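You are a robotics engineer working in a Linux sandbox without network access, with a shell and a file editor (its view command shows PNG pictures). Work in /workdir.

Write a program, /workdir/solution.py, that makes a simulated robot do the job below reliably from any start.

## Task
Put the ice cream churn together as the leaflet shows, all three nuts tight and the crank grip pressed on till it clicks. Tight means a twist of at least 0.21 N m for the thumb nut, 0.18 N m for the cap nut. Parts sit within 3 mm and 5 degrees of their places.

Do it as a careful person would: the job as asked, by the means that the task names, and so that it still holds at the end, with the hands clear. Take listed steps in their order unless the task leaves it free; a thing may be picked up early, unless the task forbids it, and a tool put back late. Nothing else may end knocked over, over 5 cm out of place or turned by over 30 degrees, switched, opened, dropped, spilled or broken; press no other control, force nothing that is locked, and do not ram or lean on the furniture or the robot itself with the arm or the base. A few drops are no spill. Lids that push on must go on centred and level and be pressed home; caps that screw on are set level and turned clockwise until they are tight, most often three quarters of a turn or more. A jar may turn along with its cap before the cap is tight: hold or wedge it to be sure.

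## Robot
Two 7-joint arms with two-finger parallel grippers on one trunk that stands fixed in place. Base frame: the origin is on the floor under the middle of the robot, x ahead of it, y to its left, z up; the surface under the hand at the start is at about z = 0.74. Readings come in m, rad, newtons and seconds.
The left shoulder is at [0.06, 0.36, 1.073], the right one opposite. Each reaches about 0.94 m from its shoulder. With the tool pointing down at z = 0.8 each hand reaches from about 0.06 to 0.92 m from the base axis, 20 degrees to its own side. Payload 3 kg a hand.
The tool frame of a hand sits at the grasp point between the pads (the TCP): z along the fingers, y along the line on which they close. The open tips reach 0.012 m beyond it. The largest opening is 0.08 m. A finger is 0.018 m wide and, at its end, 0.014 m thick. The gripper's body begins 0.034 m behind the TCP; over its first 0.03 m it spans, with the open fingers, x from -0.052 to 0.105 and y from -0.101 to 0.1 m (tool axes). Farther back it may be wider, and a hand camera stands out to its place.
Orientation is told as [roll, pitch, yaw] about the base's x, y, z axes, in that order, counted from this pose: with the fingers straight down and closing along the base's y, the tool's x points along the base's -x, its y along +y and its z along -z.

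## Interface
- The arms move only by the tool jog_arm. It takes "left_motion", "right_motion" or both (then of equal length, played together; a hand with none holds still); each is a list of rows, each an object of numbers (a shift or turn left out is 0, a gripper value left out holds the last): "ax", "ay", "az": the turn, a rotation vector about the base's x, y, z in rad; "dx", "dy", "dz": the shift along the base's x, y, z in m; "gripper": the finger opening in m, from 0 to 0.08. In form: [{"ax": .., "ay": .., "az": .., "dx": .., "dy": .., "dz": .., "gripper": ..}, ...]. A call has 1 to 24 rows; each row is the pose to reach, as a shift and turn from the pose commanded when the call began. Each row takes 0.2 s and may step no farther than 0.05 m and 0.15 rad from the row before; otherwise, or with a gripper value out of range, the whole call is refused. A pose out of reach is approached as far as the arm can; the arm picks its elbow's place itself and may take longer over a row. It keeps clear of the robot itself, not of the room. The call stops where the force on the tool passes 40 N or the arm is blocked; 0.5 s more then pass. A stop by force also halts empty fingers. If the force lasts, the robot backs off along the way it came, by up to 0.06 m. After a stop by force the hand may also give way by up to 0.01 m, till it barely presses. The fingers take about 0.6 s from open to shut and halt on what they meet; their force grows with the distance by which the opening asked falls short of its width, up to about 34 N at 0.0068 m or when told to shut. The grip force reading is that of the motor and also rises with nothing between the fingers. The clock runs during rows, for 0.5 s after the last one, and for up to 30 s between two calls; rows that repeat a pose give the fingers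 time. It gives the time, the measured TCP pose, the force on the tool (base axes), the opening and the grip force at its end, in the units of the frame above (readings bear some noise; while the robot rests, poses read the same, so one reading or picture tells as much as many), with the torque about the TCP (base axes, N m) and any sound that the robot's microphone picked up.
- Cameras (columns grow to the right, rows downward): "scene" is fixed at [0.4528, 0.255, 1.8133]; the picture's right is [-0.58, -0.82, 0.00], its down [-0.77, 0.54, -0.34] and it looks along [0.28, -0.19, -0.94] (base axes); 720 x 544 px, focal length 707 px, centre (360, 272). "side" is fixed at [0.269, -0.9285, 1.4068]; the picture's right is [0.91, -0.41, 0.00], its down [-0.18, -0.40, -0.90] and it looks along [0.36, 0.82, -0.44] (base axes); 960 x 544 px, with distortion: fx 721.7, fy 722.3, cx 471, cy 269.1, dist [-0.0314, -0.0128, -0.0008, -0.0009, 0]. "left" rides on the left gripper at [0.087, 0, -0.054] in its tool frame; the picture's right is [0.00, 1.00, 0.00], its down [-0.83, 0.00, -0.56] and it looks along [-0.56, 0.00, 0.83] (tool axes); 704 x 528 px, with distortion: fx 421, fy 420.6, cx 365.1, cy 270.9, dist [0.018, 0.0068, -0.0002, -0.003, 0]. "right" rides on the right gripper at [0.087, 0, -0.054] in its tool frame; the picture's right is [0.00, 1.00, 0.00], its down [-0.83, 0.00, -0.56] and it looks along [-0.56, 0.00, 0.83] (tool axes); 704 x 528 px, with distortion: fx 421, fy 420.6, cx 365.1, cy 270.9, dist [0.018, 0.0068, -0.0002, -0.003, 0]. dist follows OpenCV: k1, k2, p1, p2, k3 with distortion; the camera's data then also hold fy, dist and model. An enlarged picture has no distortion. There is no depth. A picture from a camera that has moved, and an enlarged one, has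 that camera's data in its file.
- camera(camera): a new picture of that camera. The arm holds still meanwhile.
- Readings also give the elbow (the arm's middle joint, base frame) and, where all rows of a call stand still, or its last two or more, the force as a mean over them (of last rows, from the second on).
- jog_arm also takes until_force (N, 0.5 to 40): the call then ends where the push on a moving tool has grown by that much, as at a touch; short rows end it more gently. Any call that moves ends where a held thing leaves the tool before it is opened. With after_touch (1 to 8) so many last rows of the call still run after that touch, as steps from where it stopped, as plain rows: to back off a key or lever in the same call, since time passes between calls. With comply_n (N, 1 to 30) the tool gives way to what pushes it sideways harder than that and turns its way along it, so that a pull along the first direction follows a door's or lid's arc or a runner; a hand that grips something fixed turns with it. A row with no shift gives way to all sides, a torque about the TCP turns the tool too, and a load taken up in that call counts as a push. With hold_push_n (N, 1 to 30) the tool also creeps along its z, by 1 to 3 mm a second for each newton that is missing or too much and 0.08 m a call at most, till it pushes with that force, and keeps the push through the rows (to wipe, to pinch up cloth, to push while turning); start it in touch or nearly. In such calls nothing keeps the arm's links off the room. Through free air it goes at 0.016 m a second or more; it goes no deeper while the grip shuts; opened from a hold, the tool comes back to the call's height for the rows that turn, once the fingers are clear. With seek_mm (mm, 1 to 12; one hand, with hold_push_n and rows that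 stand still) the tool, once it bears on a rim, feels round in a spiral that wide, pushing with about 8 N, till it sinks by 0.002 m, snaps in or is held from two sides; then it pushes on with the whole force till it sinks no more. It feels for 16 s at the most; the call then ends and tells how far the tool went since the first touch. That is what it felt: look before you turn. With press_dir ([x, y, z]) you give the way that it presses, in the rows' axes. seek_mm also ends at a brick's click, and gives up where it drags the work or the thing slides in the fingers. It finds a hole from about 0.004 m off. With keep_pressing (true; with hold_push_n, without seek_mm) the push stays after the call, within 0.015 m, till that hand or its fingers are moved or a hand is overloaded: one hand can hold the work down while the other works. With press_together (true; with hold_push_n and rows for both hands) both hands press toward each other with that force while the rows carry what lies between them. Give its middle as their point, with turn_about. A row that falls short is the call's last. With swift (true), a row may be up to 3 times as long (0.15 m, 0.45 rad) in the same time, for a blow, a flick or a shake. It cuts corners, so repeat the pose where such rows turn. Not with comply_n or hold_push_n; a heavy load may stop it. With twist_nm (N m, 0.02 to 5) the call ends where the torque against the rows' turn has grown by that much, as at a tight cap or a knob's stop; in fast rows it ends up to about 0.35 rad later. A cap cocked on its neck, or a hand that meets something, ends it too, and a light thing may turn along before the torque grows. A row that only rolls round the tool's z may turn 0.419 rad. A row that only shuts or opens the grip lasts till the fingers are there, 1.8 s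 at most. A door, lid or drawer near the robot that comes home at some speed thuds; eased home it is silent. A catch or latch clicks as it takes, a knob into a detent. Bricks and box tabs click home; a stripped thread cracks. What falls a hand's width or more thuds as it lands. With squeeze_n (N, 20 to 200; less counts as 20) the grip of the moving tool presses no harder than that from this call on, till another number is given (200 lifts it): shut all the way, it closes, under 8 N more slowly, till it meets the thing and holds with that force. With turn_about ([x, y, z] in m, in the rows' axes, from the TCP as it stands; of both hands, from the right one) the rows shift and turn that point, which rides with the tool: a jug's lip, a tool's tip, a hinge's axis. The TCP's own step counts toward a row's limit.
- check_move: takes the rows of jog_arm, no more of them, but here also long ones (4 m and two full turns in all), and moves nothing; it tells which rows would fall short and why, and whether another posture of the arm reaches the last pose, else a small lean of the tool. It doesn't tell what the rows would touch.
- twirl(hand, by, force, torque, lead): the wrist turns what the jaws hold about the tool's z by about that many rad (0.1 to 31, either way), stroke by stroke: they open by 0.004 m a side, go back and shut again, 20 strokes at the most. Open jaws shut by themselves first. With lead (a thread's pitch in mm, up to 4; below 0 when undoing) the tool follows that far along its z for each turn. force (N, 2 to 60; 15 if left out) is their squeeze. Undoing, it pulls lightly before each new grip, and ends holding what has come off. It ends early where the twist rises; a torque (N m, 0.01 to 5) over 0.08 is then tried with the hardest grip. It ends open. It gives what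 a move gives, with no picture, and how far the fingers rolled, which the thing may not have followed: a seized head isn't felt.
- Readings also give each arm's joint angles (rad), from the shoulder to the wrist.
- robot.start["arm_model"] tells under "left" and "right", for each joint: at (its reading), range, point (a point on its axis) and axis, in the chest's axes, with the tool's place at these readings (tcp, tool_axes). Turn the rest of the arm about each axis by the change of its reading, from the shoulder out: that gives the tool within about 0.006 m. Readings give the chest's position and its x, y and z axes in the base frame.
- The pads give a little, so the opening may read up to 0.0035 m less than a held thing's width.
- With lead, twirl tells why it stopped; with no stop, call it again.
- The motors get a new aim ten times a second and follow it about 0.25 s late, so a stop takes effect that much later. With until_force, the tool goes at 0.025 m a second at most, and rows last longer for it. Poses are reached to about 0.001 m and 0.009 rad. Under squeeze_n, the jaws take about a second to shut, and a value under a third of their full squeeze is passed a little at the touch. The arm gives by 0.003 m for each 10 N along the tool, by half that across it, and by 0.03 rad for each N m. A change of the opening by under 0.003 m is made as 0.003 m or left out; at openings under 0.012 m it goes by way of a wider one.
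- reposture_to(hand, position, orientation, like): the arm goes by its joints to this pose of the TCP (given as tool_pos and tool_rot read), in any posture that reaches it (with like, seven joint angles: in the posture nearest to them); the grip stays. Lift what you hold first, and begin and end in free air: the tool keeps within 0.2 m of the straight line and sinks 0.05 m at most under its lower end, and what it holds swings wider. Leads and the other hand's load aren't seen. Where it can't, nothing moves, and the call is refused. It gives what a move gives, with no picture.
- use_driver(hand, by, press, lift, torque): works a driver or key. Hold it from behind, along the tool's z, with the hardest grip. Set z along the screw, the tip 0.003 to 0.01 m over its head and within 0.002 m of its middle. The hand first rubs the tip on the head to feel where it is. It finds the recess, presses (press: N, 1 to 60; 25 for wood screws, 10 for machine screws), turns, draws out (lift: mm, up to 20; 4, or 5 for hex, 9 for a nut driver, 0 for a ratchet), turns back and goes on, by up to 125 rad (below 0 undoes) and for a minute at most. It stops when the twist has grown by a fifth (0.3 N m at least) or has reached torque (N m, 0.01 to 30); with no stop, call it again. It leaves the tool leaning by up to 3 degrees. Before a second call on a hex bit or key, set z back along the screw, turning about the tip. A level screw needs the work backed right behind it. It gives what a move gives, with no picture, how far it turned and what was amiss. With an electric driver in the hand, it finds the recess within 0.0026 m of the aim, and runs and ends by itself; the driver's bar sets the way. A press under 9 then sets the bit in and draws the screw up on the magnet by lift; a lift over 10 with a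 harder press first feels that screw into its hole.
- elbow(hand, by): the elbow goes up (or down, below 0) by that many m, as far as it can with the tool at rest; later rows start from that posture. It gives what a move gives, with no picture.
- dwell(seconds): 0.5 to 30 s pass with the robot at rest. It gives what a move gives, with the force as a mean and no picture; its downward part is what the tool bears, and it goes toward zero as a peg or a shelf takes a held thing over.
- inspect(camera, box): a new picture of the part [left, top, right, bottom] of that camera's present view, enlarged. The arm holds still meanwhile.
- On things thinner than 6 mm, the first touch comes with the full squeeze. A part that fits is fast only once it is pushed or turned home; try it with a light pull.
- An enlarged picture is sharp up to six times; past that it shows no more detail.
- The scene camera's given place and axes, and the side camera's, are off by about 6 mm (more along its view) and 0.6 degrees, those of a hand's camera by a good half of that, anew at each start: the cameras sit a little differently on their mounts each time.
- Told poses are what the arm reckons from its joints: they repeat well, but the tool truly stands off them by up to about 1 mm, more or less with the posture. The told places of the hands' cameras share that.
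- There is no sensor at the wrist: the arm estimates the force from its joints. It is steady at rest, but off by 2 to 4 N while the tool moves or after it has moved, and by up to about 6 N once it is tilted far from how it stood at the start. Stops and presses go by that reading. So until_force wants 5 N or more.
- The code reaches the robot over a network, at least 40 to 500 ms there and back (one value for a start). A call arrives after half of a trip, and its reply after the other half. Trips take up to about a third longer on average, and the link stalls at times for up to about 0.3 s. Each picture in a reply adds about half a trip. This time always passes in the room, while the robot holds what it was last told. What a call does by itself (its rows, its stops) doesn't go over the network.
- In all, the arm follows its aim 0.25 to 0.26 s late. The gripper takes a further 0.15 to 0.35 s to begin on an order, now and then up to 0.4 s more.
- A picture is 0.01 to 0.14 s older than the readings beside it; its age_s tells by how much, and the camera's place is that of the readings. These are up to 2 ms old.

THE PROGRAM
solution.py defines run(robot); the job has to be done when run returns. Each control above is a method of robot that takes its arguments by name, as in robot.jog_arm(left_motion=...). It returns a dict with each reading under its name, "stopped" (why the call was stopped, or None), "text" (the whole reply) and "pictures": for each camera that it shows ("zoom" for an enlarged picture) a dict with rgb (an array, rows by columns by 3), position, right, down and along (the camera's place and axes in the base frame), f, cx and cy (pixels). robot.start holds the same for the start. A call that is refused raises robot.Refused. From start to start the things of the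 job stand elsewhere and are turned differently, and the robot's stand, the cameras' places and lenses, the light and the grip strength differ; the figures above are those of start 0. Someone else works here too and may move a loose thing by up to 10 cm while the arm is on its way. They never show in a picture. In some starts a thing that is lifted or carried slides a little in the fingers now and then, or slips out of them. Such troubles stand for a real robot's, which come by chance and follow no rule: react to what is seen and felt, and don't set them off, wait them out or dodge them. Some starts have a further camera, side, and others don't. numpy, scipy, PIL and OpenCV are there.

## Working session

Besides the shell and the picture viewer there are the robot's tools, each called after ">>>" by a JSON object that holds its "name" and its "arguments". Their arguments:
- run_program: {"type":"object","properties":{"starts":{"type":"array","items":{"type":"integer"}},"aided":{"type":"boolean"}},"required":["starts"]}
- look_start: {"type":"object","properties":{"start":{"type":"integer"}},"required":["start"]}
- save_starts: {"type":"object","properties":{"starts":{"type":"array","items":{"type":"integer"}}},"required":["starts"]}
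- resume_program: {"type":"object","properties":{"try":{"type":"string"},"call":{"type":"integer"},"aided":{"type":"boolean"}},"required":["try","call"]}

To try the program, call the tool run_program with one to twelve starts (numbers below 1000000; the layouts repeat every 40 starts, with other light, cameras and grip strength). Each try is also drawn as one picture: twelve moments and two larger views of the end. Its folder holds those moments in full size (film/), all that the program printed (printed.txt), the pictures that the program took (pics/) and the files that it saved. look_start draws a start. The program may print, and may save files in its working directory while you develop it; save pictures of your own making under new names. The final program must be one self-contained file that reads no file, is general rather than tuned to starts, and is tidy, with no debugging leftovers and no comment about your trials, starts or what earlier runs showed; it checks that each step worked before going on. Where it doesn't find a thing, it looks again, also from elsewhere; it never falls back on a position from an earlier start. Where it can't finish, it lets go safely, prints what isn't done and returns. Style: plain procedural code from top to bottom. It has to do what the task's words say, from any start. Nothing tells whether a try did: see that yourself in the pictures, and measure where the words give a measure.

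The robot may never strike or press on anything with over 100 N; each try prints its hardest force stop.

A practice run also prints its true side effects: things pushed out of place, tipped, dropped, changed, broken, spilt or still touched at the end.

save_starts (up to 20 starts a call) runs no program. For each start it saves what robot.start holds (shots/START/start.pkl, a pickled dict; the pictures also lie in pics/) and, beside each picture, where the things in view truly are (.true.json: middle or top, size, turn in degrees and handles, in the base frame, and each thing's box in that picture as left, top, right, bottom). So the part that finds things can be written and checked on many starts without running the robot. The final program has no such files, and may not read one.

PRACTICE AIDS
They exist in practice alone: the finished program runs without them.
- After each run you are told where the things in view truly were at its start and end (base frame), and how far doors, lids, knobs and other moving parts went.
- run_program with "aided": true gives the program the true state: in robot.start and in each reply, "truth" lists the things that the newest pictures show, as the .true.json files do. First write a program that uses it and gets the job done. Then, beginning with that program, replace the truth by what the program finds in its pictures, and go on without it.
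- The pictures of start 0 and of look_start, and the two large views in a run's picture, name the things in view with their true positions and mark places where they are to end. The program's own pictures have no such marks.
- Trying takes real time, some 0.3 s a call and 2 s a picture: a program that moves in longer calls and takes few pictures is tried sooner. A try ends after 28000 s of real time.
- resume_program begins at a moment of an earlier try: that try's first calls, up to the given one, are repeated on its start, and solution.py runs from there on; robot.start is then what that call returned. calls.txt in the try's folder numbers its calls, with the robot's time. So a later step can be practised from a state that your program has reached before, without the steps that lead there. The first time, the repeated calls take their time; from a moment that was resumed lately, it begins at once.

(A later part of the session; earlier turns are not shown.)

```bash
cd /workdir; cat src/60_plan.py src/70_handle.py
```

```text
# ---------------------------------------------------------------- choosing grasps

# Where the pads take a part, in mm: the x of an upright axis, their distance from it, their height, the step
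# in degrees by which the hand may turn round that axis, and the part's width there. Last comes how far the
# hand may lean if it is to put the part on the churn; below 0, the hold serves only to move it on the table.
NUT_HOLDS = [(0, 0, 16, 60, 26, 0), (0, 0, 16, 15, 28, -1)]
HOLDS = {
    "tub": [(0, radius, 88, 15, 11, -1) for radius in (-80.5, 80.5)],
    "canister": [(0, radius, 80, 15, 5, 0.3) for radius in (-43.65, 43.65)],
    "dasher": [(0, 0, 122.5, 15, 14, 0.45)],
    "lid": [(0, 0, 30, 15, 31, 0.3)],
    "bridge": [(x, 0, 14, 180, 32, 0.45) for x in range(-60, 61, 10)],
    "first nut": NUT_HOLDS,
    "second nut": NUT_HOLDS,
    "crank": [(0, 0, 14, 360, 27, 0), (54.7, 0, 27, 15, 8, -1)],
    "cap nut": [(0, 0, 18, 60, 26, 0), (0, 0, 18, 15, 28, -1)],
    "grip": [(0, 0, 30, 15, 25, 0)],
}
# Where they take a toppled part: the x and z of the spot, the width there and the axis along which they close.
NUT_SIDE_HOLDS = [(0, 8, 28, "x"), (0, 7.5, 15, "z")]
SIDE_HOLDS = {
    "canister": [(x, 88, 5, "x") for x in (-43.65, 43.65)],
    "dasher": [(0, 118, 14, "x"), (0, 98, 14, "x"), (0, 7, 10, "x"), (-22, 50.5, 61, "z"), (22, 50.5, 61, "z")],
    "first nut": NUT_SIDE_HOLDS,
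    "second nut": NUT_SIDE_HOLDS,
    "crank": [(54.7, 25, 8, "x"), (25, 5.75, 11.5, "z")],
    "cap nut": [(0, 9, 28, "x"), (0, 10.5, 21, "z")],
    "grip": [(0, 28, 25, "x"), (0, 23, 46, "z")],
}
HOVER = 0.055
TABLE_EDGE = 0.56
FORK_HEADING = 0.35
ORDER = ["canister", "dasher", "lid", "bridge", "first nut", "second nut", "crank", "cap nut", "grip"]


def opening_for(width):
    return min(width + 0.016, 0.08)


def upright_grasps(name, final):
    """The ways to hold a standing part: a cost, the tool's pose in the part's frame and the width."""
    found = []
    for x, radius, z, step, width, most_lean in HOLDS[name]:
        for pitch, yaw in itertools.product(np.arange(-6, 7) * 0.15, np.radians(np.arange(0, 360, step))):
            if not final or abs(pitch) < most_lean + 0.01:
                height = max(z, 2 + 12 * np.cos(pitch) + 9 * np.sin(abs(pitch)))
                pose = upright(x / 1000, 0, 0, yaw) @ hand_pose(0, radius / 1000, height / 1000, 0, pitch)
                if clearance(pose, hand_boxes(0)[4:], SHAPES[name]["cloud"]) > 0.003:
                    found.append((2 * abs(pitch) + 0.02 * abs(x) + 0.5 * (most_lean < 0), pose, width / 1000))
    return found


def side_grasps(name):
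    """The ways to hold a toppled part. A lying canister is wider than the jaws, but they can straddle its top."""
    found = []
    on_pads = [(0, 2), (0, 6), (0, 9), (-6, 8), (6, 8)]
    for (x, z, width, axis), roll, yaw, (across, along) in itertools.product(
            SIDE_HOLDS[name], np.arange(-39, 40) * 0.08, (-np.pi / 2, np.pi / 2), on_pads):
        spot = frame((x / 1000, 0, z / 1000), (0, np.pi / 2 * (axis == "z"), 0))
        pose = spot @ frame(turn=(roll, 0, 0)) @ hand_pose(0, 0, 0, yaw) @ frame((-across / 1000, 0, -along / 1000))
        if clearance(pose, hand_boxes(opening_for(width / 1000)), SHAPES[name]["cloud"]) > 0.003:
            found.append((0.05 * (along + abs(across)) + 0.5 * (axis == "z"), pose, width / 1000))
    if name == "canister":
        for roll, yaw in itertools.product((-np.pi / 2, np.pi / 2), repeat=2):
            found.append((2.0, frame((0, 0, 0.046), (roll, 0, 0)) @ hand_pose(0, 0, 0.0325, yaw), 0.078))
    return found


def grasps(name, final):
    """The grasps for a part as it rests now; if final, those that serve to put it on the churn."""
    if not toppled(things[name]):
        return upright_grasps(name, final)
    return [choice for choice in side_grasps(name) if not final or name == "dasher" and choice[1][2, 3] > 0.11]


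def twins(name):
    """The part's pose, and those that a nut upside down cannot be told from."""
    return [things[name] @ upright(0, 0, 0, turn) for turn in np.arange(6 if things[name][2, 2] < -0.9 else 1) * np.pi / 3]


def clears_table(pose):
    boxes = hand_boxes(0.03)
    return headroom(pose, boxes[:4]) > 0.0015 and headroom(pose, boxes[4:]) > 0.005


def effort(hand, pose, boxes, cloud):
    """What it costs to come down to this pose: in room, reach, lean and turn of the wrist. Infinite if it can't be done."""
    lean = np.arccos(np.clip(-pose[2, 2], -1, 1))
    if lean > 1.15 or not clears_table(pose):
        return np.inf
    reach, turn = max(stretch(hand, shifted(pose, dz=up)) for up in (0, HOVER)), abs(wrist_turn(hand, pose))
    if reach > REACH or turn > 2.55:
        return np.inf
    ways_off = [shifted(pose, dz=0.03)] + [backed(pose, distance) for distance in (0.03, HOVER) if lean > 0.1]
    room = min(clearance(place, boxes, cloud) for place in [pose] + ways_off)
    if room < 0.005:
        return np.inf
    failures = sum(norm(pose - failed) < 0.3 for failed in state["failed poses"])
    return 100 * max(0.02 - room, 0) + 30 * max(reach - 0.68, 0) + 3 * max(lean - 0.9, 0) + 0.1 * turn + 1.5 * failures


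def ways_to_take(hand, name, pose, choices, cloud):
    """Those grasps that suit the part at this pose, the easiest first."""
    ways = [(cost + effort(hand, pose @ grasp, hand_boxes(opening_for(width)), cloud), grasp, width)
            for cost, grasp, width in choices]
    return sorted((way for way in ways if way[0] < np.inf), key=lambda way: way[0])


def best_place(hand, name, grasp, width, places, final):
    """Of the places for a part, the easiest with this grasp, and its cost."""
    boxes = hand_boxes(opening_for(width))[4 if final else 0:]
    cloud = obstacles(name, "dasher") if final else obstacles(name)
    costs = [effort(hand, place @ grasp, boxes, cloud) + 0.05 * norm(turn_of(inv(place) @ things[name])) for place in places]
    return min(costs), places[int(np.argmin(costs))]


def plan(hand, name, places, final):
    """The best way to take a part from where it rests to one of the places: cost, tool pose, grasp, width and place."""
    plans, choices, cloud = [], grasps(name, final), obstacles(name)
    if len(places) == 1:
        choices = [choice for choice in choices if clears_table(places[0] @ choice[1])]
    for pose in twins(name):
        for cost, grasp, width in ways_to_take(hand, name, pose, choices, cloud):
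            more, place = best_place(hand, name, grasp, width, places, final)
            if name == "tub":
                pull = (place - pose)[:2, 3]
                more += 2 - 2 * (place[:2, :3] @ grasp[:3, 3]) @ pull / norm(grasp[:2, 3]) / norm(pull)
            here = norm(turn_of(inv(tool(hand)) @ pose @ grasp)) < 0.12
            if more < np.inf:
                plans.append((cost + more - 0.5 * here, pose @ grasp, grasp, width, place))
                if len(plans) % 40 == 0:
                    break
    return min(plans, key=lambda entry: entry[0], default=None)


def plan_move(name, drawback, roll=None):
    """The cost, hand and free place on the table for moving a part, and for turning it to this roll if one is given."""
    cloud, start = obstacles(name), things[name]
    rest = resting(name, nearest_roll(name, start) if roll is None else roll)
    ground, rim = cKDTree(cloud[:, :2]), footprint(name, rest, 40)
    choices = [choice for choice in grasps(name, False) if clears_table(rest @ choice[1])]
    ways = []
    for hand in SIGN:
        found = [way for pose in twins(name) for way in ways_to_take(hand, name, pose, choices, cloud)]
        ways += [(hand, way) for way in sorted(found, key=lambda way: way[0])[:6]]
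    turns = np.radians(np.arange(0, 360, 15 if name == "bridge" else 40))
    nearest = TABLE_EDGE + 0.04 * toppled(start)
    spots = [upright(x, y, 0, yaw_of(start) + turn) for x, y, turn
             in itertools.product(np.arange(0.58, 0.77, 0.02), np.arange(-0.32, 0.55, 0.02), turns)]
    best = (np.inf, None, None)
    for cost, spot in sorted(((5 * norm(spot[:2, 3] - start[:2, 3]), spot) for spot in spots), key=lambda entry: entry[0]):
        if not ways or cost + min(way[0] for _, way in ways) > best[0] - 0.4:
            break
        points = apply(spot, rim)[:, :2]
        if points[:, 0].min() < nearest or ground.query(points, distance_upper_bound=0.016)[0].min() < 0.015:
            continue
        more, hand = min((plain + effort(hand, spot @ rest @ grasp, hand_boxes(opening_for(width)), cloud), hand)
                         for hand, (plain, grasp, width) in ways)
        if cost + more < best[0]:
            best = min(best, (cost + more + drawback(spot @ rest), hand, spot @ rest), key=lambda entry: entry[0])
    note("plan move", name, *best)  #D
    return best


def plan_handover(name, seats):
    """How to move or turn a part so that the left hand can take it to the churn; failing that, how to make room round it."""
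    cloud, roll = obstacles(name), roll_of(things[name])
    if not toppled(things[name]):
        wanted = [choice for choice in grasps(name, True) if choice[1][2, 2] < -0.999]
    elif name == "dasher":
        wanted = [choice for choice in grasps(name, True) if best_place("left", name, *choice[1:], seats, True)[0] < np.inf]
    else:
        goal = np.pi / 2 if abs(roll) > 2.4 else 0.0
        rolls = [goal + short * (1 if goal else np.sign(roll)) for short in (0, 0.1, 0.2, 0.3) if short < 0.25 or name != "grip"]
        for next_roll in rolls:
            _, hand, spot = plan_move(name, lambda spot: 0, next_roll)
            if hand:
                return hand, name, spot
        wanted = [choice for choice in side_grasps(name) if clears_table(resting(name, rolls[-1]) @ choice[1])]
    _, hand, spot = plan_move(name, lambda spot: min((way[0] for way in ways_to_take("left", name, spot, wanted, cloud)),
                                                     default=np.inf))
    if hand:
        return hand, name, spot
    body = cKDTree(apply(things[name], SHAPES[name]["cloud"]))
    loose = [other for other in ORDER if other in things and other != name and other not in state["seated"]]
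    gaps = {other: body.query(things[other][:3, 3])[0] for other in loose}
    for other in sorted((other for other in loose if gaps[other] < 0.13), key=gaps.get):
        _, hand, spot = plan_move(other, lambda spot: 0 if body.query(spot[:3, 3])[0] > 0.15 and spot[1, 3] < -0.1 else np.inf)
        if hand:
            return hand, other, spot
    raise RuntimeError("neither hand can get at the " + name)


def fork_pose(tub, distance):
    """The right hand, level and with its camera down, at this distance from the churn's axis."""
    return upright(*tub[:2, 3], TABLE + 0.15, FORK_HEADING) @ hand_pose(-distance, 0, 0, 0, -np.pi / 2 - 0.03)


def plan_tub(home):
    """A place for the tub, close to its home, where its studs are in reach and the other parts have room."""
    others, tub = obstacles("tub"), things["tub"]
    room, needs = cKDTree(others), []
    for index, name in enumerate(ORDER):
        cloud = obstacles("tub", *ORDER[:index + 1])
        ways = [(hand, way) for hand in SIGN for way in ways_to_take(hand, name, things[name], grasps(name, False), cloud)]
        if ways and norm(things[name][:2, 3] - tub[:2, 3]) < 0.3:
            needs.append((name, sorted(ways, key=lambda way: way[1][0])))
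    best_cost, best = np.inf, tub
    shifts = itertools.product(np.arange(-10, 4) * 0.01, np.arange(-3, 9) * 0.01)
    for shift in sorted(shifts, key=norm):
        cost, place = 25 * norm(shift) + 0.8 * any(shift), shifted(tub, *shift)
        if cost >= best_cost:
            break
        cost += 3 * (any(shift) and norm(place[:2, 3] - home[:2, 3]) > 0.043)
        cloud = apply(place, SHAPES["tub"]["cloud"])
        reaches = [stretch("left", hand_pose(*apply(place, (x, 0, 0.17)))) for x in (-STUD_X, STUD_X)]
        if max(*reaches, stretch("right", fork_pose(place, 0.06))) > 0.703 - 0.006 * any(shift) or place[0, 3] < 0.68:
            continue
        if any(shift) and min(room.query(cloud - share * np.r_[shift, 0], distance_upper_bound=0.02)[0].min()
                              for share in (0, 0.4)) < 0.015:
            continue
        for name, ways in needs:
            least = np.inf
            for hand, (plain, grasp, width) in ways:
                if plain >= least:
                    break
                gap = clearance(things[name] @ grasp, hand_boxes(opening_for(width)), cloud)
                if gap > 0.01:
                    least = min(least, plain + 100 * max(0.022 - gap, 0))
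            cost += min(max(least - ways[0][1][0] - 1, 0), 10)
        if cost < best_cost:
            best_cost, best = cost, place
    note("plan tub", "tub", best_cost, best, shift=best[:3, 3] - tub[:3, 3])  #D
    return best


# ---------------------------------------------------------------- taking and putting down

def lower(hand, target, step=0.004, force=9):
    """Feels its way down toward the target; gives how far above it the tool came to rest."""
    while True:
        height = tool(hand)[2, 3]
        stopped = move(hand, target, step, until_force=force)["stopped"]
        if not stopped or tool(hand)[2, 3] > height - 0.001:
            return tool(hand)[2, 3] - target[2, 3]


def rise(hand, height=HOVER):
    move(hand, within_reach(hand, shifted(tool(hand), dz=height)), 0.012)


def pick(hand, name, places, final):
    """Looks closely at a part and closes the fingers on it; tells whether it is there and a grasp suits one of the places."""
    seen = False
    for _ in range(6):
        choice = plan(hand, name, places, final) if name in things else None
        if choice is None:
            return False
        _, target, grasp, width, _ = choice
        away = inv(tool(hand)) @ backed(target, HOVER)
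        if seen and norm(away[:3, 3]) < 0.008 and norm(turn_of(away)) < 0.2:
            break
        park(OTHER[hand])
        calibrate(hand)
        state["aim"] = target
        travel(hand, backed(target, HOVER), opening_for(width))
        seen = look_closely(hand, name)
    else:
        raise RuntimeError("the %s could not be made out from close by" % name)
    move(hand, backed(target, HOVER))
    state["width"] = 0.0
    if lower(hand, target) < 0.003:
        settle(hand, target)
        state["width"] = grip(hand, 0)
    note("pick", name, state["width"], things[name], hand=hand, cost=choice[0], lean=norm(yaw_and_lean(target)[1]), x=grasp[0, 3])  #D
    if not max(width - 0.005, 0.002) < state["width"] < width + 0.004:
        grip(hand, opening_for(width))
        move(hand, backed(target, HOVER), 0.012)
        raise RuntimeError("the fingers did not get hold of the " + name)
    state.update(aim=None, spot=target @ inv(grasp))
    state["held"][hand] = name, inv(grasp)
    return True


def release(hand):
    name, in_hand = state["held"].pop(hand)
    things[name] = tool(hand) @ in_hand
    grip(hand, opening_for(state["width"]))


def carry(hand, pose):
    """Takes what the hand holds through free air to this pose."""
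    travel(hand, pose @ inv(state["held"][hand][1]))


def put_down(hand, place):
    """Sets the held part on the table, where it drops onto its nearest side if it is let go at a tilt."""
    name, in_hand = state["held"][hand]
    carry(hand, shifted(place, dz=0.02 + 0.03 * (name in ("canister", "dasher"))))
    measure_held(hand)
    target = place @ inv(state["held"][hand][1])
    if not clears_table(shifted(target, dz=0.003)):
        target = place @ inv(in_hand)
    move(hand, shifted(target, dz=0.01), 0.012, until_force=9)
    lower(hand, shifted(target, dz=-0.005), 0.0015, 6)
    release(hand)
    rest = upright(0, 0, 0, yaw_of(things[name])) @ resting(name, nearest_roll(name, place))
    things[name] = shifted(rest, *(middle_of(name, things[name]) - middle_of(name, rest))[:2])
    move(hand, backed(tool(hand), HOVER), 0.012)


def on_seat(name, seat):
    off = inv(things["tub"] @ seat) @ things[name]
    return norm(off[:2, 3]) < 0.004 and abs(off[2, 3]) < (0.005 if name in ORDER[:2] else 0.009) and off[2, 2] > 0.97


def fetch(name, seats):
    """Gets a part into the left hand, by way of other places on the table if need be; not if it is on its seat already."""
    if "left" in state["held"]:
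        return True
    if not survey([name], VIEWPOINTS[:2]):
        search_churn(name, seats[0])
    elif name != "canister" or state["setbacks"]:
        measure_churn()
    if name in things and on_seat(name, seats[0]):
        return False
    places = [things["tub"] @ seat for seat in seats]
    for _ in range(10):
        if not survey([name]):
            raise RuntimeError("the %s is nowhere to be seen" % name)
        if pick("left", name, places, True):
            rise("left")
            return True
        if name in things:
            hand, part, spot = plan_handover(name, places)
            if pick(hand, part, [spot], False):
                rise(hand)
                put_down(hand, spot)
    raise RuntimeError("the %s could not be brought within reach" % name)


def hold_over(name, seats, height):
    """Holds a part this high over the easiest of its seats, which are given in the tub's frame; gives that place."""
    places = [things["tub"] @ seat for seat in seats]
    place = best_place("left", name, inv(state["held"]["left"][1]), state["width"], places, True)[1]
    carry("left", shifted(place, dz=height))
    if not measure_held("left"):
        raise RuntimeError("the %s does not sit in the fingers as it was taken" % name)
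    if not churn_in_place("left"):
        raise RuntimeError("the churn is not where it stood")
    return place


def around(radius, count):
    return [upright(radius * np.cos(angle), radius * np.sin(angle), 0) for angle in np.arange(count) * 2 * np.pi / count]


PROBES = [np.eye(4)] + around(0.0012, 6) + around(0.0024, 10)


def slide_on(goal, entry, probes=PROBES):
    """Lowers the held part to the goal, above which the fit begins at the height entry.

    Where it comes to bear too high, it is lifted and tried again a little off.
    """
    name, in_hand = state["held"]["left"]
    target = goal @ inv(in_hand)
    move("left", shifted(target, dz=max(tool("left")[2, 3] - target[2, 3], entry + 0.004)))
    short = entry + 0.004 + lower("left", shifted(target, dz=entry + 0.004), 0.002)
    for probe in probes:
        target = goal @ probe @ inv(in_hand)
        settle("left", shifted(target, dz=short))
        short = lower("left", shifted(target, dz=-0.006), 0.0012, 7) - 0.006
        note("slide", name, tool("left") @ in_hand, short=short, force=np.array(reading("left", "wrist_force")) / 1000)  #D
        check_hold("left")
        if short < min(0.003, entry / 2):
            return
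        rise("left", 0.004)
        short += 0.004
        if short > entry + 0.016:
            break
    rise("left", 0.02)
    raise RuntimeError("the %s does not go to its place" % name)


def press(force):
    """Presses down with this force and eases off; gives the lowest height of the tool."""
    jog("left", [{"dz": 0.0}] * 12, hold_push_n=force)
    note("press", force, tool("left")[:3, 3], np.array(reading("left", "wrist_force")) / 1000)  #D
    return tool("left")[2, 3]


def touch_top(name, height, opening):
    """Brings the fingertips, this far apart, down on the top of a part; gives the tool's height if it were home."""
    over = hand_pose(*things[name][:2, 3], things[name][2, 3] + height + 0.012, yaw_and_lean(tool("left"))[0])
    rise("left", max(over[2, 3] + 0.015 - tool("left")[2, 3], 0.001))
    move("left", shifted(over, dz=tool("left")[2, 3] - over[2, 3]))
    grip("left", opening)
    move("left", shifted(over, dz=0.015), 0.012)
    settle("left", shifted(over, dz=0.015))
    lower("left", shifted(over, dz=-0.005), 0.0015)
    return over[2, 3]
```

```bash
cd /workdir; cat src/80_steps.py src/90_run.py; cat dev/rec.py dev/fast.py dev/forced.py dev/mk
```

```text
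# ---------------------------------------------------------------- the steps of the leaflet

ANY_TURN = np.radians(np.arange(0, 360, 15))
EITHER_WAY = (0, np.pi)
FORK_START = (0.56, -0.1, 1.03)
CRANK_AT_FORK = FORK_HEADING + np.pi + 0.03


def seats_at(x, height, turns):
    return [upright(x, 0, height, turn) for turn in turns]


def on_axis(height):
    """Where the dasher's shaft passes this height above the table."""
    return apply(things["dasher"], (0, 0, TABLE + height - things["dasher"][2, 3]))


def centred(pose, point):
    return shifted(pose, *(point[:2] - pose[:2, 3]))


def assume_home(name, point, height):
    things[name] = upright(*point[:2], TABLE + height, yaw_of(things[name]))


def confirm(name, height=HOVER):
    """Looks whether a part that has been let go sits where it is taken to be, and counts it to the churn if so."""
    rise("left", height)
    pose, score = locate(name, things[name], look_at("left", name), 0.004, 0.55 if "nut" in name else 0.1)
    note("confirm", name, score, pose, off=pose[:3, 3] - things[name][:3, 3])  #D
    if score < 0.3 or norm(pose[:3, 3] - things[name][:3, 3]) > 0.0035:
        raise RuntimeError("the %s does not sit in its place" % name)
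    things[name] = pose
    state["seated"].append(name)


def place_tub():
    """Finds all parts, and draws the tub a little way over the table where the arms need that."""
    if not survey(list(LOOKS)):
        raise RuntimeError("not to be seen: " + ", ".join(name for name in LOOKS if name not in things))
    state["back"] = max([state["back"]] + [footprint(name, things[name], 16)[:, 0].max() + 0.02 for name in LOOKS])
    for _ in range(4):
        measure_churn()
        place = plan_tub(state.setdefault("tub at first", things["tub"]))
        if norm(place - things["tub"]) < 0.008:
            return
        if not pick("left", "tub", [place], False):
            raise RuntimeError("the left hand cannot get at the tub")
        lower("left", place @ inv(state["held"]["left"][1]), 0.003, 25)
        release("left")
        assume_home("tub", things["tub"][:3, 3], 0)
        rise("left", 0.08)
    raise RuntimeError("the tub could not be brought within reach")


def seat_canister():
    seats = seats_at(0, 0.014, ANY_TURN)
    if fetch("canister", seats):
        slide_on(hold_over("canister", seats, 0.105), 0.014)
        release("left")
    assume_home("canister", things["tub"][:3, 3], 0.014)
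    confirm("canister")


def seat_dasher():
    seats = seats_at(0, 0.018, EITHER_WAY)
    if fetch("dasher", seats):
        slide_on(centred(hold_over("dasher", seats, 0.115), things["canister"][:3, 3]), 0.012, PROBES[:7])
        release("left")
        rise("left")
        assume_home("dasher", things["canister"][:3, 3], 0.018)
    if not measure_shaft("left", 0.09):
        raise RuntimeError("the dasher does not stand in the canister")
    state["seated"].append("dasher")


def seat_lid():
    seats = seats_at(0, 0.1075, ANY_TURN)
    if fetch("lid", seats):
        place = centred(hold_over("lid", seats, 0.08), things["canister"][:3, 3])
        measure_shaft("left", 0.03)
        slide_on(centred(shifted(place, dz=0.028), on_axis(0.16)), 0.0145)
        target = place @ inv(state["held"]["left"][1])
        settle("left", shifted(target, dz=0.012))
        lower("left", shifted(target, dz=-0.004), 0.0012, 12)
        release("left")
    for name, height in (("lid", 0.1075), ("dasher", 0.018)):
        assume_home(name, things["canister"][:3, 3], height)
    home = touch_top("lid", 0.025, 0.02)
    lowest = min(press(force) for force in (15, 22, 29))
    rise("left", 0.012)
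    grip("left", 0.05)
    if lowest > home + 0.0015:
        raise RuntimeError("the lid does not go home")
    confirm("lid")


def seat_bridge():
    seats = seats_at(0, 0.136, EITHER_WAY)
    if fetch("bridge", seats):
        turns = [upright(0, 0, 0, turn) for turn in (0.012, -0.012)]
        slide_on(hold_over("bridge", seats, 0.052), 0.026, PROBES[:7] + turns)
        release("left")
    assume_home("bridge", things["tub"][:3, 3], 0.136)
    confirm("bridge")


def twist():
    """Turns the nut between the jaws on in small steps; gives the twist that it bore, read as it is let go."""
    turns = np.arange(-5, 6) * np.pi / 3
    turn = turns[abs(wrist_turn("left", tool("left")) + turns - 1.0).argmin()]
    move("left", tool("left") @ frame(turn=(0, 0, -turn - 0.08)))
    jog("left", [{"az": -0.04}, {"az": -0.08}, {"az": -0.08}])
    free, opening = reading("left", "wrist_torque")[2], reading("left", "opening")
    jog("left", [{"gripper": 0.0}], squeeze_n=200)
    for _ in range(30):
        jog("left", [{"az": -0.04}] * 2)
        if reading("left", "wrist_torque")[2] - free > 0.33:
            break
    borne = reading("left", "wrist_torque")[2]
    grip("left", opening)
    note("twist", free, borne, reading("left", "wrist_torque")[2], steps=_ + 1)  #D
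    return min(borne - free, borne - reading("left", "wrist_torque")[2] + 0.03)


def screw_down(name, height):
    """Runs a nut that is set on its thread down to this height, and tightens it."""
    if "left" not in state["held"]:
        target = hand_pose(*apply(things[name], (0, 0, 0.017)), wrap(yaw_of(things[name]), np.pi / 3))
        travel("left", shifted(target, dz=0.04), 0.044)
        lower("left", target)
    state["held"].pop("left", None)
    lowest = TABLE + height + 0.015
    for _ in range(9):
        if tool("left")[2, 3] < lowest:
            rise("left", lowest - tool("left")[2, 3])
        reply = send("twirl", hand="left", by=25, force=15, torque=0.3, lead=1)
        note("twirl", name, tool("left")[:3, 3], reply["stopped"])  #D
        if reply["stopped"] and twist() > 0.27:
            things[name] = upright(*tool("left")[:2, 3], TABLE + height, yaw_and_lean(tool("left"))[0])
            return
    raise RuntimeError("the %s does not come tight" % name)


def seat_thumb_nut(name, x):
    seats = seats_at(x, 0.148, ANY_TURN)
    if fetch(name, seats):
        place = hold_over(name, seats, 0.034)
        stud = things["tub"] @ upright(x, 0, 0)
        picture = seen_past(look("left", apply(stud, STUD["cloud"])), "tub")
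        pose, score = fit(STUD, stud, picture, (0.003, 0.003, 0, 0, 0, 0), 0.0005)
        note("stud", name, score, pose[:3, 3], off=pose[:3, 3] - stud[:3, 3])  #D
        slide_on(centred(shifted(place, dz=0.006), (pose if score > 0.4 else stud)[:3, 3]), 0.008)
    screw_down(name, 0.148)
    confirm(name)


def swing(centre, angle):
    """Takes the left hand round the upright axis through this point."""
    pivot, count = frame(centre), int(abs(angle) / 0.04) + 1
    follow("left", [pivot @ upright(0, 0, 0, angle * (index + 1) / count) @ inv(pivot) @ tool("left") for index in range(count)])


def measure_crank():
    """Measures which way the crank points; it may droop until the cap nut is tight."""
    spread = (0.001, 0.001, 0.001, 0.03, 0.1, 0.1)
    picture = seen_past(look_at("left", "crank"), "crank", "dasher")
    pose, score = fit(SHAPES["crank"], things["crank"], picture, (0.001, 0.001, 0, 0, 0.2, 0.25), spread=spread)
    if score < 0.5:
        picture = seen_past(look("left"), "crank", "dasher", "grip")
        guesses = [upright(*on_axis(0.1495), turn) for turn in np.radians(np.arange(0, 360, 24))]
        fits = [fit(SHAPES["crank"], guess, picture, (0.002, 0.002, 0, 0, 0.2, 0.25), spread=spread) for guess in guesses]
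        pose, score = best_fit(fits + [(pose, score + 0.05)])
    note("crank", "crank", score, pose)  #D
    if score < 0.4:
        raise RuntimeError("the crank is not to be seen on the shaft")
    things["crank"] = pose


def turn_crank(yaw, tolerance):
    """Turns the crank by its pin, or by the grip on that, until it points this way."""
    height = 0.0475 if "grip" in state["seated"] else 0.03
    for _ in range(6):
        travel("left", hand_pose(*apply(things["crank"], (PIN_X, 0, 0.1)), FORK_HEADING), 0.044)
        measure_crank()
        angle = wrap(yaw - yaw_of(things["crank"]))
        note("turn", np.degrees(angle))  #D
        if abs(angle) < tolerance:
            return
        angle = np.clip(angle, -1.2, 1.2)
        target = hand_pose(*apply(things["crank"], (PIN_X, 0, height)), wrap(yaw_of(things["crank"]) + angle / 2, np.pi) - angle / 2)
        travel("left", shifted(target, dz=0.04))
        if lower("left", target) > 0.003:
            raise RuntimeError("the fingers met something on their way to the crank")
        grip("left", 0)
        swing(things["crank"][:3, 3], angle)
        grip("left", 0.044)
        rise("left")
        things["crank"] = upright(*things["crank"][:3, 3], yaw_of(things["crank"]) + angle)
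        if "grip" in state["seated"]:
            things["grip"] = things["crank"] @ upright(PIN_X, 0, 0.0105)
    raise RuntimeError("the crank does not stay as it is turned")


def seat_crank():
    seats = seats_at(0, 0.1495, [-np.pi / 2])
    if fetch("crank", seats):
        place = hold_over("crank", seats, 0.042)
        measure_shaft("left", 0.025)
        place = centred(place, on_axis(0.16)) @ upright(0, 0, 0, wrap(yaw_of(things["dasher"]) - yaw_of(place), np.pi / 2))
        slide_on(place, 0.0095, [upright(0, 0, 0, turn) for turn in (0, 0.12, -0.12, 0.24, -0.24)] + PROBES[1:7])
        crank = tool("left") @ state["held"]["left"][1]
        rise("left", 0.001)
        swing(crank[:3, 3], wrap(CRANK_AT_FORK - yaw_of(crank)))
        release("left")
        rise("left")
    measure_crank()
    if not on_seat("crank", seats[0]) or things["crank"][2, 3] > TABLE + 0.154:
        raise RuntimeError("the crank does not sit on the square of the shaft")
    state["seated"].append("crank")


def straight(hand, target, step=0.04, **options):
    """Moves the tool along a line, turning it the shortest way."""
    start = tool(hand)
    shift, turn = target[:3, 3] - start[:3, 3], turn_of(target @ inv(start))
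    count = int(max(norm(shift) / step, norm(turn) / 0.12)) + 1
    shares = (np.arange(count) + 1) / count
    return follow(hand, [shifted(frame(start[:3, 3], turn * share) @ frame(turn=turn_of(start)), *shift * share)
                         for share in shares], **options)


def fork_crank():
    """Sets the fingers of the right hand on either side of the crank, so that it cannot turn along with the nut."""
    park("right")
    travel("right", hand_pose(0.54, -0.26, 1.03), 0.048)
    send("reposture_to", hand="right", position=FORK_START, orientation=[0, -np.pi / 2 - 0.03, FORK_HEADING],
         like=[1.45, 1.15, -0.9, 1.55, -2.3, 0.65, -2.9])
    state["forked"] = True
    churn = centred(things["tub"], on_axis(0.16))
    straight("right", fork_pose(churn, 0.15))
    straight("right", fork_pose(churn, 0.11), 0.02)
    for _ in range(3):
        straight("right", fork_pose(churn, 0.06), 0.003, until_force=8)
    if norm(tool("right")[:3, 3] - fork_pose(churn, 0.06)[:3, 3]) > 0.004:
        raise RuntimeError("the right hand cannot get at the crank")
    grip("right", 0.034)


def unfork():
    if state["forked"]:
        grip("right", 0.048)
        if tool("right")[2, 3] < 0.95:
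            straight("right", backed(tool("right"), 0.09), 0.015)
        straight("right", shifted(tool("right"), *(FORK_START - tool("right")[:3, 3])))
        send("reposture_to", hand="right", position=[0.54, -0.3, 1.03], orientation=[0, 0, 0], like=[0.1, 0, 0, 2.2, 0, 0.9, 0.1])
        state["forked"] = False


def seat_cap_nut():
    seats = seats_at(0, 0.161, ANY_TURN)
    if "left" not in state["held"]:
        turn_crank(CRANK_AT_FORK, 0.14)
    if fetch("cap nut", seats):
        place = hold_over("cap nut", seats, 0.03)
        measure_shaft("left", 0.025)
        slide_on(centred(shifted(place, dz=0.006), on_axis(0.17)), 0.004)
    fork_crank()
    screw_down("cap nut", 0.161)
    unfork()
    things["crank"] = upright(*things["cap nut"][:2, 3], TABLE + 0.1495, CRANK_AT_FORK - 0.15)
    confirm("cap nut")


def press_grip():
    if "left" not in state["held"]:
        turn_crank(yaw_of(things["tub"]) - np.pi / 2, 0.6)
    pin = inv(things["tub"]) @ things["crank"] @ upright(PIN_X, 0, 0)
    seats = [upright(*pin[:2, 3], 0.16, turn) for turn in ANY_TURN]
    if fetch("grip", seats):
        place = hold_over("grip", seats, 0.046)
        measure_crank()
        state["heard"] = ""
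        slide_on(centred(shifted(place, dz=0.002), apply(things["crank"], (PIN_X, 0, 0.03))), 0.0245)
        release("left")
    assume_home("grip", things["grip"][:3, 3], 0.16)
    touch_top("grip", 0.046, 0)
    for force in (14, 21, 28, 34):
        if "snap" not in state["heard"]:
            press(force)
    state["clicked"] = "snap" in state["heard"]
    rise("left", 0.012)
    grip("left", 0.044)


def seat_grip():
    if not state["clicked"]:
        press_grip()
    if not state["clicked"]:
        raise RuntimeError("the grip does not click home")
    rise("left", 0.03)
    measure_crank()
    things["grip"] = things["crank"] @ upright(PIN_X, 0, 0.0105)
    confirm("grip", 0.001)


def square_crank():
    """Sets the crank square to the bridge, toward the robot."""
    measure_churn()
    turn_crank(yaw_of(things["tub"]) - np.pi / 2, 0.025)


STEPS = [
    ("place the tub", None, place_tub),
    ("seat the canister", "canister", seat_canister),
    ("seat the dasher", "dasher", seat_dasher),
    ("press on the lid", "lid", seat_lid),
    ("lay on the bridge", "bridge", seat_bridge),
    ("tighten the first thumb nut", "first nut", lambda: seat_thumb_nut("first nut", STUD_X)),
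    ("tighten the second thumb nut", "second nut", lambda: seat_thumb_nut("second nut", -STUD_X)),
    ("put on the crank", "crank", seat_crank),
    ("tighten the cap nut", "cap nut", seat_cap_nut),
    ("press on the grip", "grip", seat_grip),
    ("set the crank square", None, square_crank),
]
MOST_SETBACKS = 6


def recover(name):
    """Frees the hands after a setback. The part in work stays in the left hand for one more try, or is searched anew."""
    unfork()
    state["failed poses"] += [state["aim"]] if state["aim"] is not None else []
    state.update({"aim": None, "empty spots": [], "examined": []})
    for hand in SIGN:
        check_hold(hand)
        if hand not in state["held"]:
            if tool(hand)[2, 3] < 0.99:
                grip(hand, max(reading(hand, "opening"), 0.044))
                rise(hand)
        elif hand == "right" or state["held"][hand][0] != name or state["setbacks"] % 2 == 0:
            put_down(hand, state["spot"])
    if name and "left" not in state["held"]:
        things.pop(name, None)


def run(robot):
    state.update({"robot": robot, "readings": robot.start, "mount": {hand: MOUNT for hand in SIGN}, "back": 0.9,
                  "held": {}, "seated": [], "forked": False, "clicked": False, "heard": "",
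                  "setbacks": 0, "aim": None, "failed poses": [], "empty spots": [], "examined": []})
    steps = list(STEPS)
    while steps and state["setbacks"] < MOST_SETBACKS:
        title, name, step = steps[0]
        note("== " + title)  #D
        try:
            if state["setbacks"]:
                recover(name)
            step()
            steps.pop(0)
            state.update({"setbacks": 0, "failed poses": [], "empty spots": []})
        except Exception as setback:
            print("Setback while trying to %s: %s" % (title, setback))
            on_setback(setback)  #D
            state["setbacks"] += 1
    for _ in range(2):
        try:
            if steps:
                recover(None)
            park("left")
            park("right")
            break
        except Exception as setback:
            print("Setback while clearing the hands: %s" % setback)
    print("Not done: " + "; ".join(title for title, _, _ in steps) if steps else "The churn is put together.")

# ---- dev recorder
import pickle as _pk, traceback as _tb
LOG=[]
_send=send
def send(control, **a):
    r=_send(control, **a)
    if r.get('pictures') and control in ('inspect','camera'):
        h=a['camera']; rd=state['readings']
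        LOG.append(dict(tag=state.get('tag'),hand=h,truth=r.get('truth'),opening=rd.get(h+'_opening'),mount=state.get('mount',{}).get(h),
                        things={k:v.copy() for k,v in things.items()},held=dict(state.get('held',{})),time=rd['time'],call=state.get('calls',0)+1))
    state['calls']=state.get('calls',0)+1
    if r.get('stopped') and 'as much as was asked' not in r['stopped']: print('  [stop]',state['calls'],r['stopped'])
    for l in r['text'].split('\n'):
        if 'out of reach' in l or 'heard' in l: print('  [text]',state['calls'],l[:160])
    return r
NAMES={'churn tub':'tub','churn canister':'canister','dasher':'dasher','canister lid':'lid','churn bridge':'bridge','churn crank':'crank','thumb nut':'thumb nut','cap nut':'cap nut','crank grip':'grip','dasher stand':'stand'}
def true_pose(t):
    T=upright(t['centre'][0],t['centre'][1],t['foot_top_z'][0],np.radians(t['yaw']))
    if NAMES[t['name']] in ('thumb nut','cap nut'): return T@upright(0,0,0,np.radians(30))
    return T@frame((-.026,0,0)) if NAMES[t['name']]=='crank' else T
def true_things(truth):
    out={}
    for t in truth:
        n=NAMES.get(t['name'])
        if n=='thumb nut': n='second nut' if 'first nut' in out else 'first nut'
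        if n: out[n]=true_pose(t)
    return out
def _f(v):
    if isinstance(v,np.ndarray) and v.shape==(4,4): return '[%.1f %.1f %.1f y%.1f t%.1f]'%(*v[:3,3]*1000,np.degrees(yaw_of(v)),np.degrees(np.arccos(min(1,abs(v[2,2])))))
    if isinstance(v,np.ndarray): return '('+' '.join('%.1f'%(x*1000) for x in v)+')'
    if isinstance(v,(float,np.floating)): return '%.4f'%v if abs(v)<.1 else '%.2f'%v
    return str(v)
def note(*a,**k):
    tr=''
    T=[v for v in a if isinstance(v,np.ndarray) and v.shape==(4,4)]
    if T and LOG and LOG[-1]['truth']:
        key={'first nut':'thumb nut','second nut':'thumb nut'}.get(a[1],a[1])
        c=[true_pose(t) for t in LOG[-1]['truth'] if NAMES.get(t['name'])==key]
        if c:
            c=min(c,key=lambda P:norm(P[:3,3]-T[0][:3,3])); per=np.radians(LOOKS[a[1]][2]) if a[1] in LOOKS else 0
            tr=' ERR'+_f(T[0][:3,3]-c[:3,3])+(' %.1f'%np.degrees(wrap(yaw_of(T[0])-yaw_of(c),per)) if per else '')
    if LOG: LOG[-1].setdefault('notes',[]).append((a,k))
    print('%d t%.0f'%(state.get('calls',0),state['readings']['time']),*map(_f,a),*['%s=%s'%(n,_f(v)) for n,v in k.items()],tr,flush=True)
def dump():
    _pk.dump(LOG,open("log.pkl","wb")); print(" "*1200); print("END",len(state["seated"]),"seated"); print(" "*1200)
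def on_setback(e):
    if not isinstance(e,RuntimeError): _tb.print_exc(file=__import__('sys').stdout)
    if 'slipped' in str(e):
        print('  EVENT',str(e),'left',_f(tool('left')),'right',_f(tool('right')),'tub',_f(things['tub']))
        state['show truth']=str(e).split(' slipped')[0][4:]
_send2=send
def send(control, **a):
    r=_send2(control, **a)
    n=state.get('show truth')
    if n and r.get('truth') and control=='inspect':
        key={'first nut':'thumb nut','second nut':'thumb nut'}.get(n,n)
        for t in r['truth']:
            if NAMES.get(t['name'])==key: print('  EVENT truth',n,t['centre'],'yaw',t['yaw'],'tilt',t['tilt'],t['foot_top_z']); state['show truth']=None
    return r
_run=run
def run(robot):
    try: _run(robot)
    finally: dump()
def screw_down(name, height):
    if 'left' in state['held']: release("left")
def fork_crank(): pass
_confirm=confirm
def confirm(name,*a):
    if 'nut' in name: rise('left'); state['seated'].append(name)
    else: _confirm(name,*a)
def _only_fetch_grip():
    seats=[upright(0,-.0547,0.16,turn) for turn in ANY_TURN]
    if fetch("grip",seats): hold_over("grip",seats,.046); put_down("left",state["spot"])
    state["seated"].append("grip")
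STEPS[-2:]=[("fetch the grip","grip",_only_fetch_grip)]
# forced drops: each listed part is let fall once, tilted, after it has been lifted
_rise=rise; _todo=None
def rise(hand,height=HOVER):
    global _todo,_rng
    if _todo is None:
        _rng=np.random.default_rng(int(state["robot"].start["pictures"]["left"]["f"]*1000)+SEED)
        _todo={"first nut","second nut","crank","cap nut","grip"}|({"canister"} if _rng.random()<.45 else set())|({"dasher"} if _rng.random()<.6 else set())
    _rise(hand,height)
    name=state["held"].get(hand,[None])[0]
    if name in _todo and height==HOVER:
        _todo.discard(name); p=tool(hand); a=_rng.uniform(-1.8,1.8)+np.pi/2
        up={"canister":0,"dasher":0}.get(name,_rng.uniform(0,.04)); tilt={"canister":.75,"dasher":.2,"cap nut":.8}.get(name,.55)
        T=frame(p[:3,3]+(0,0,up),tilt*np.array([np.cos(a),np.sin(a),0]))@frame(turn=turn_of(p))
        if name=="dasher": T=shifted(T,dx=-.05)
        for k in range(8):
            if clearance(T,hand_boxes(.06),obstacles(name))>.02 and headroom(T,load_boxes(hand)[:-1])>.01: break
            T=shifted(T,dz=.015)
        move(hand,within_reach(hand,T)); grip(hand,.06); send("dwell",seconds=1.5)
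        move(hand,within_reach(hand,hand_pose(*tool(hand)[:2,3],max(tool(hand)[2,3],.95),yaw_and_lean(tool(hand))[0]))); grip(hand,0)
        print("  FORCED",name); check_hold(hand)
SEED=0
# go on with the next step after a failure
_STEPS=list(STEPS)
def _guard(title,name,step):
    def f():
        if state["setbacks"]>=4 and name in ORDER[4:]:
            print("  GAVE UP",name); things.pop(name,None)
            for h in list(state["held"]): put_down(h,state["spot"])
            if name=="crank": things["crank"]=upright(0,0,0); raise RuntimeError("no crank")
            return
        step()
    return title,name,f
STEPS[:]=[_guard(*s) for s in _STEPS]
#!/bin/bash
# dev/mk [extra.py]: builds solution.py with the logging; dev/mk final: without
cd /workdir
if [ "$1" = final ]; then cat src/*.py | grep -v '#D$' > solution.py
else cat src/*.py dev/rec.py "$@" > solution.py; fi
python3 -c "compile(open('/workdir/solution.py').read(),'s','exec')" && wc -l solution.py
```

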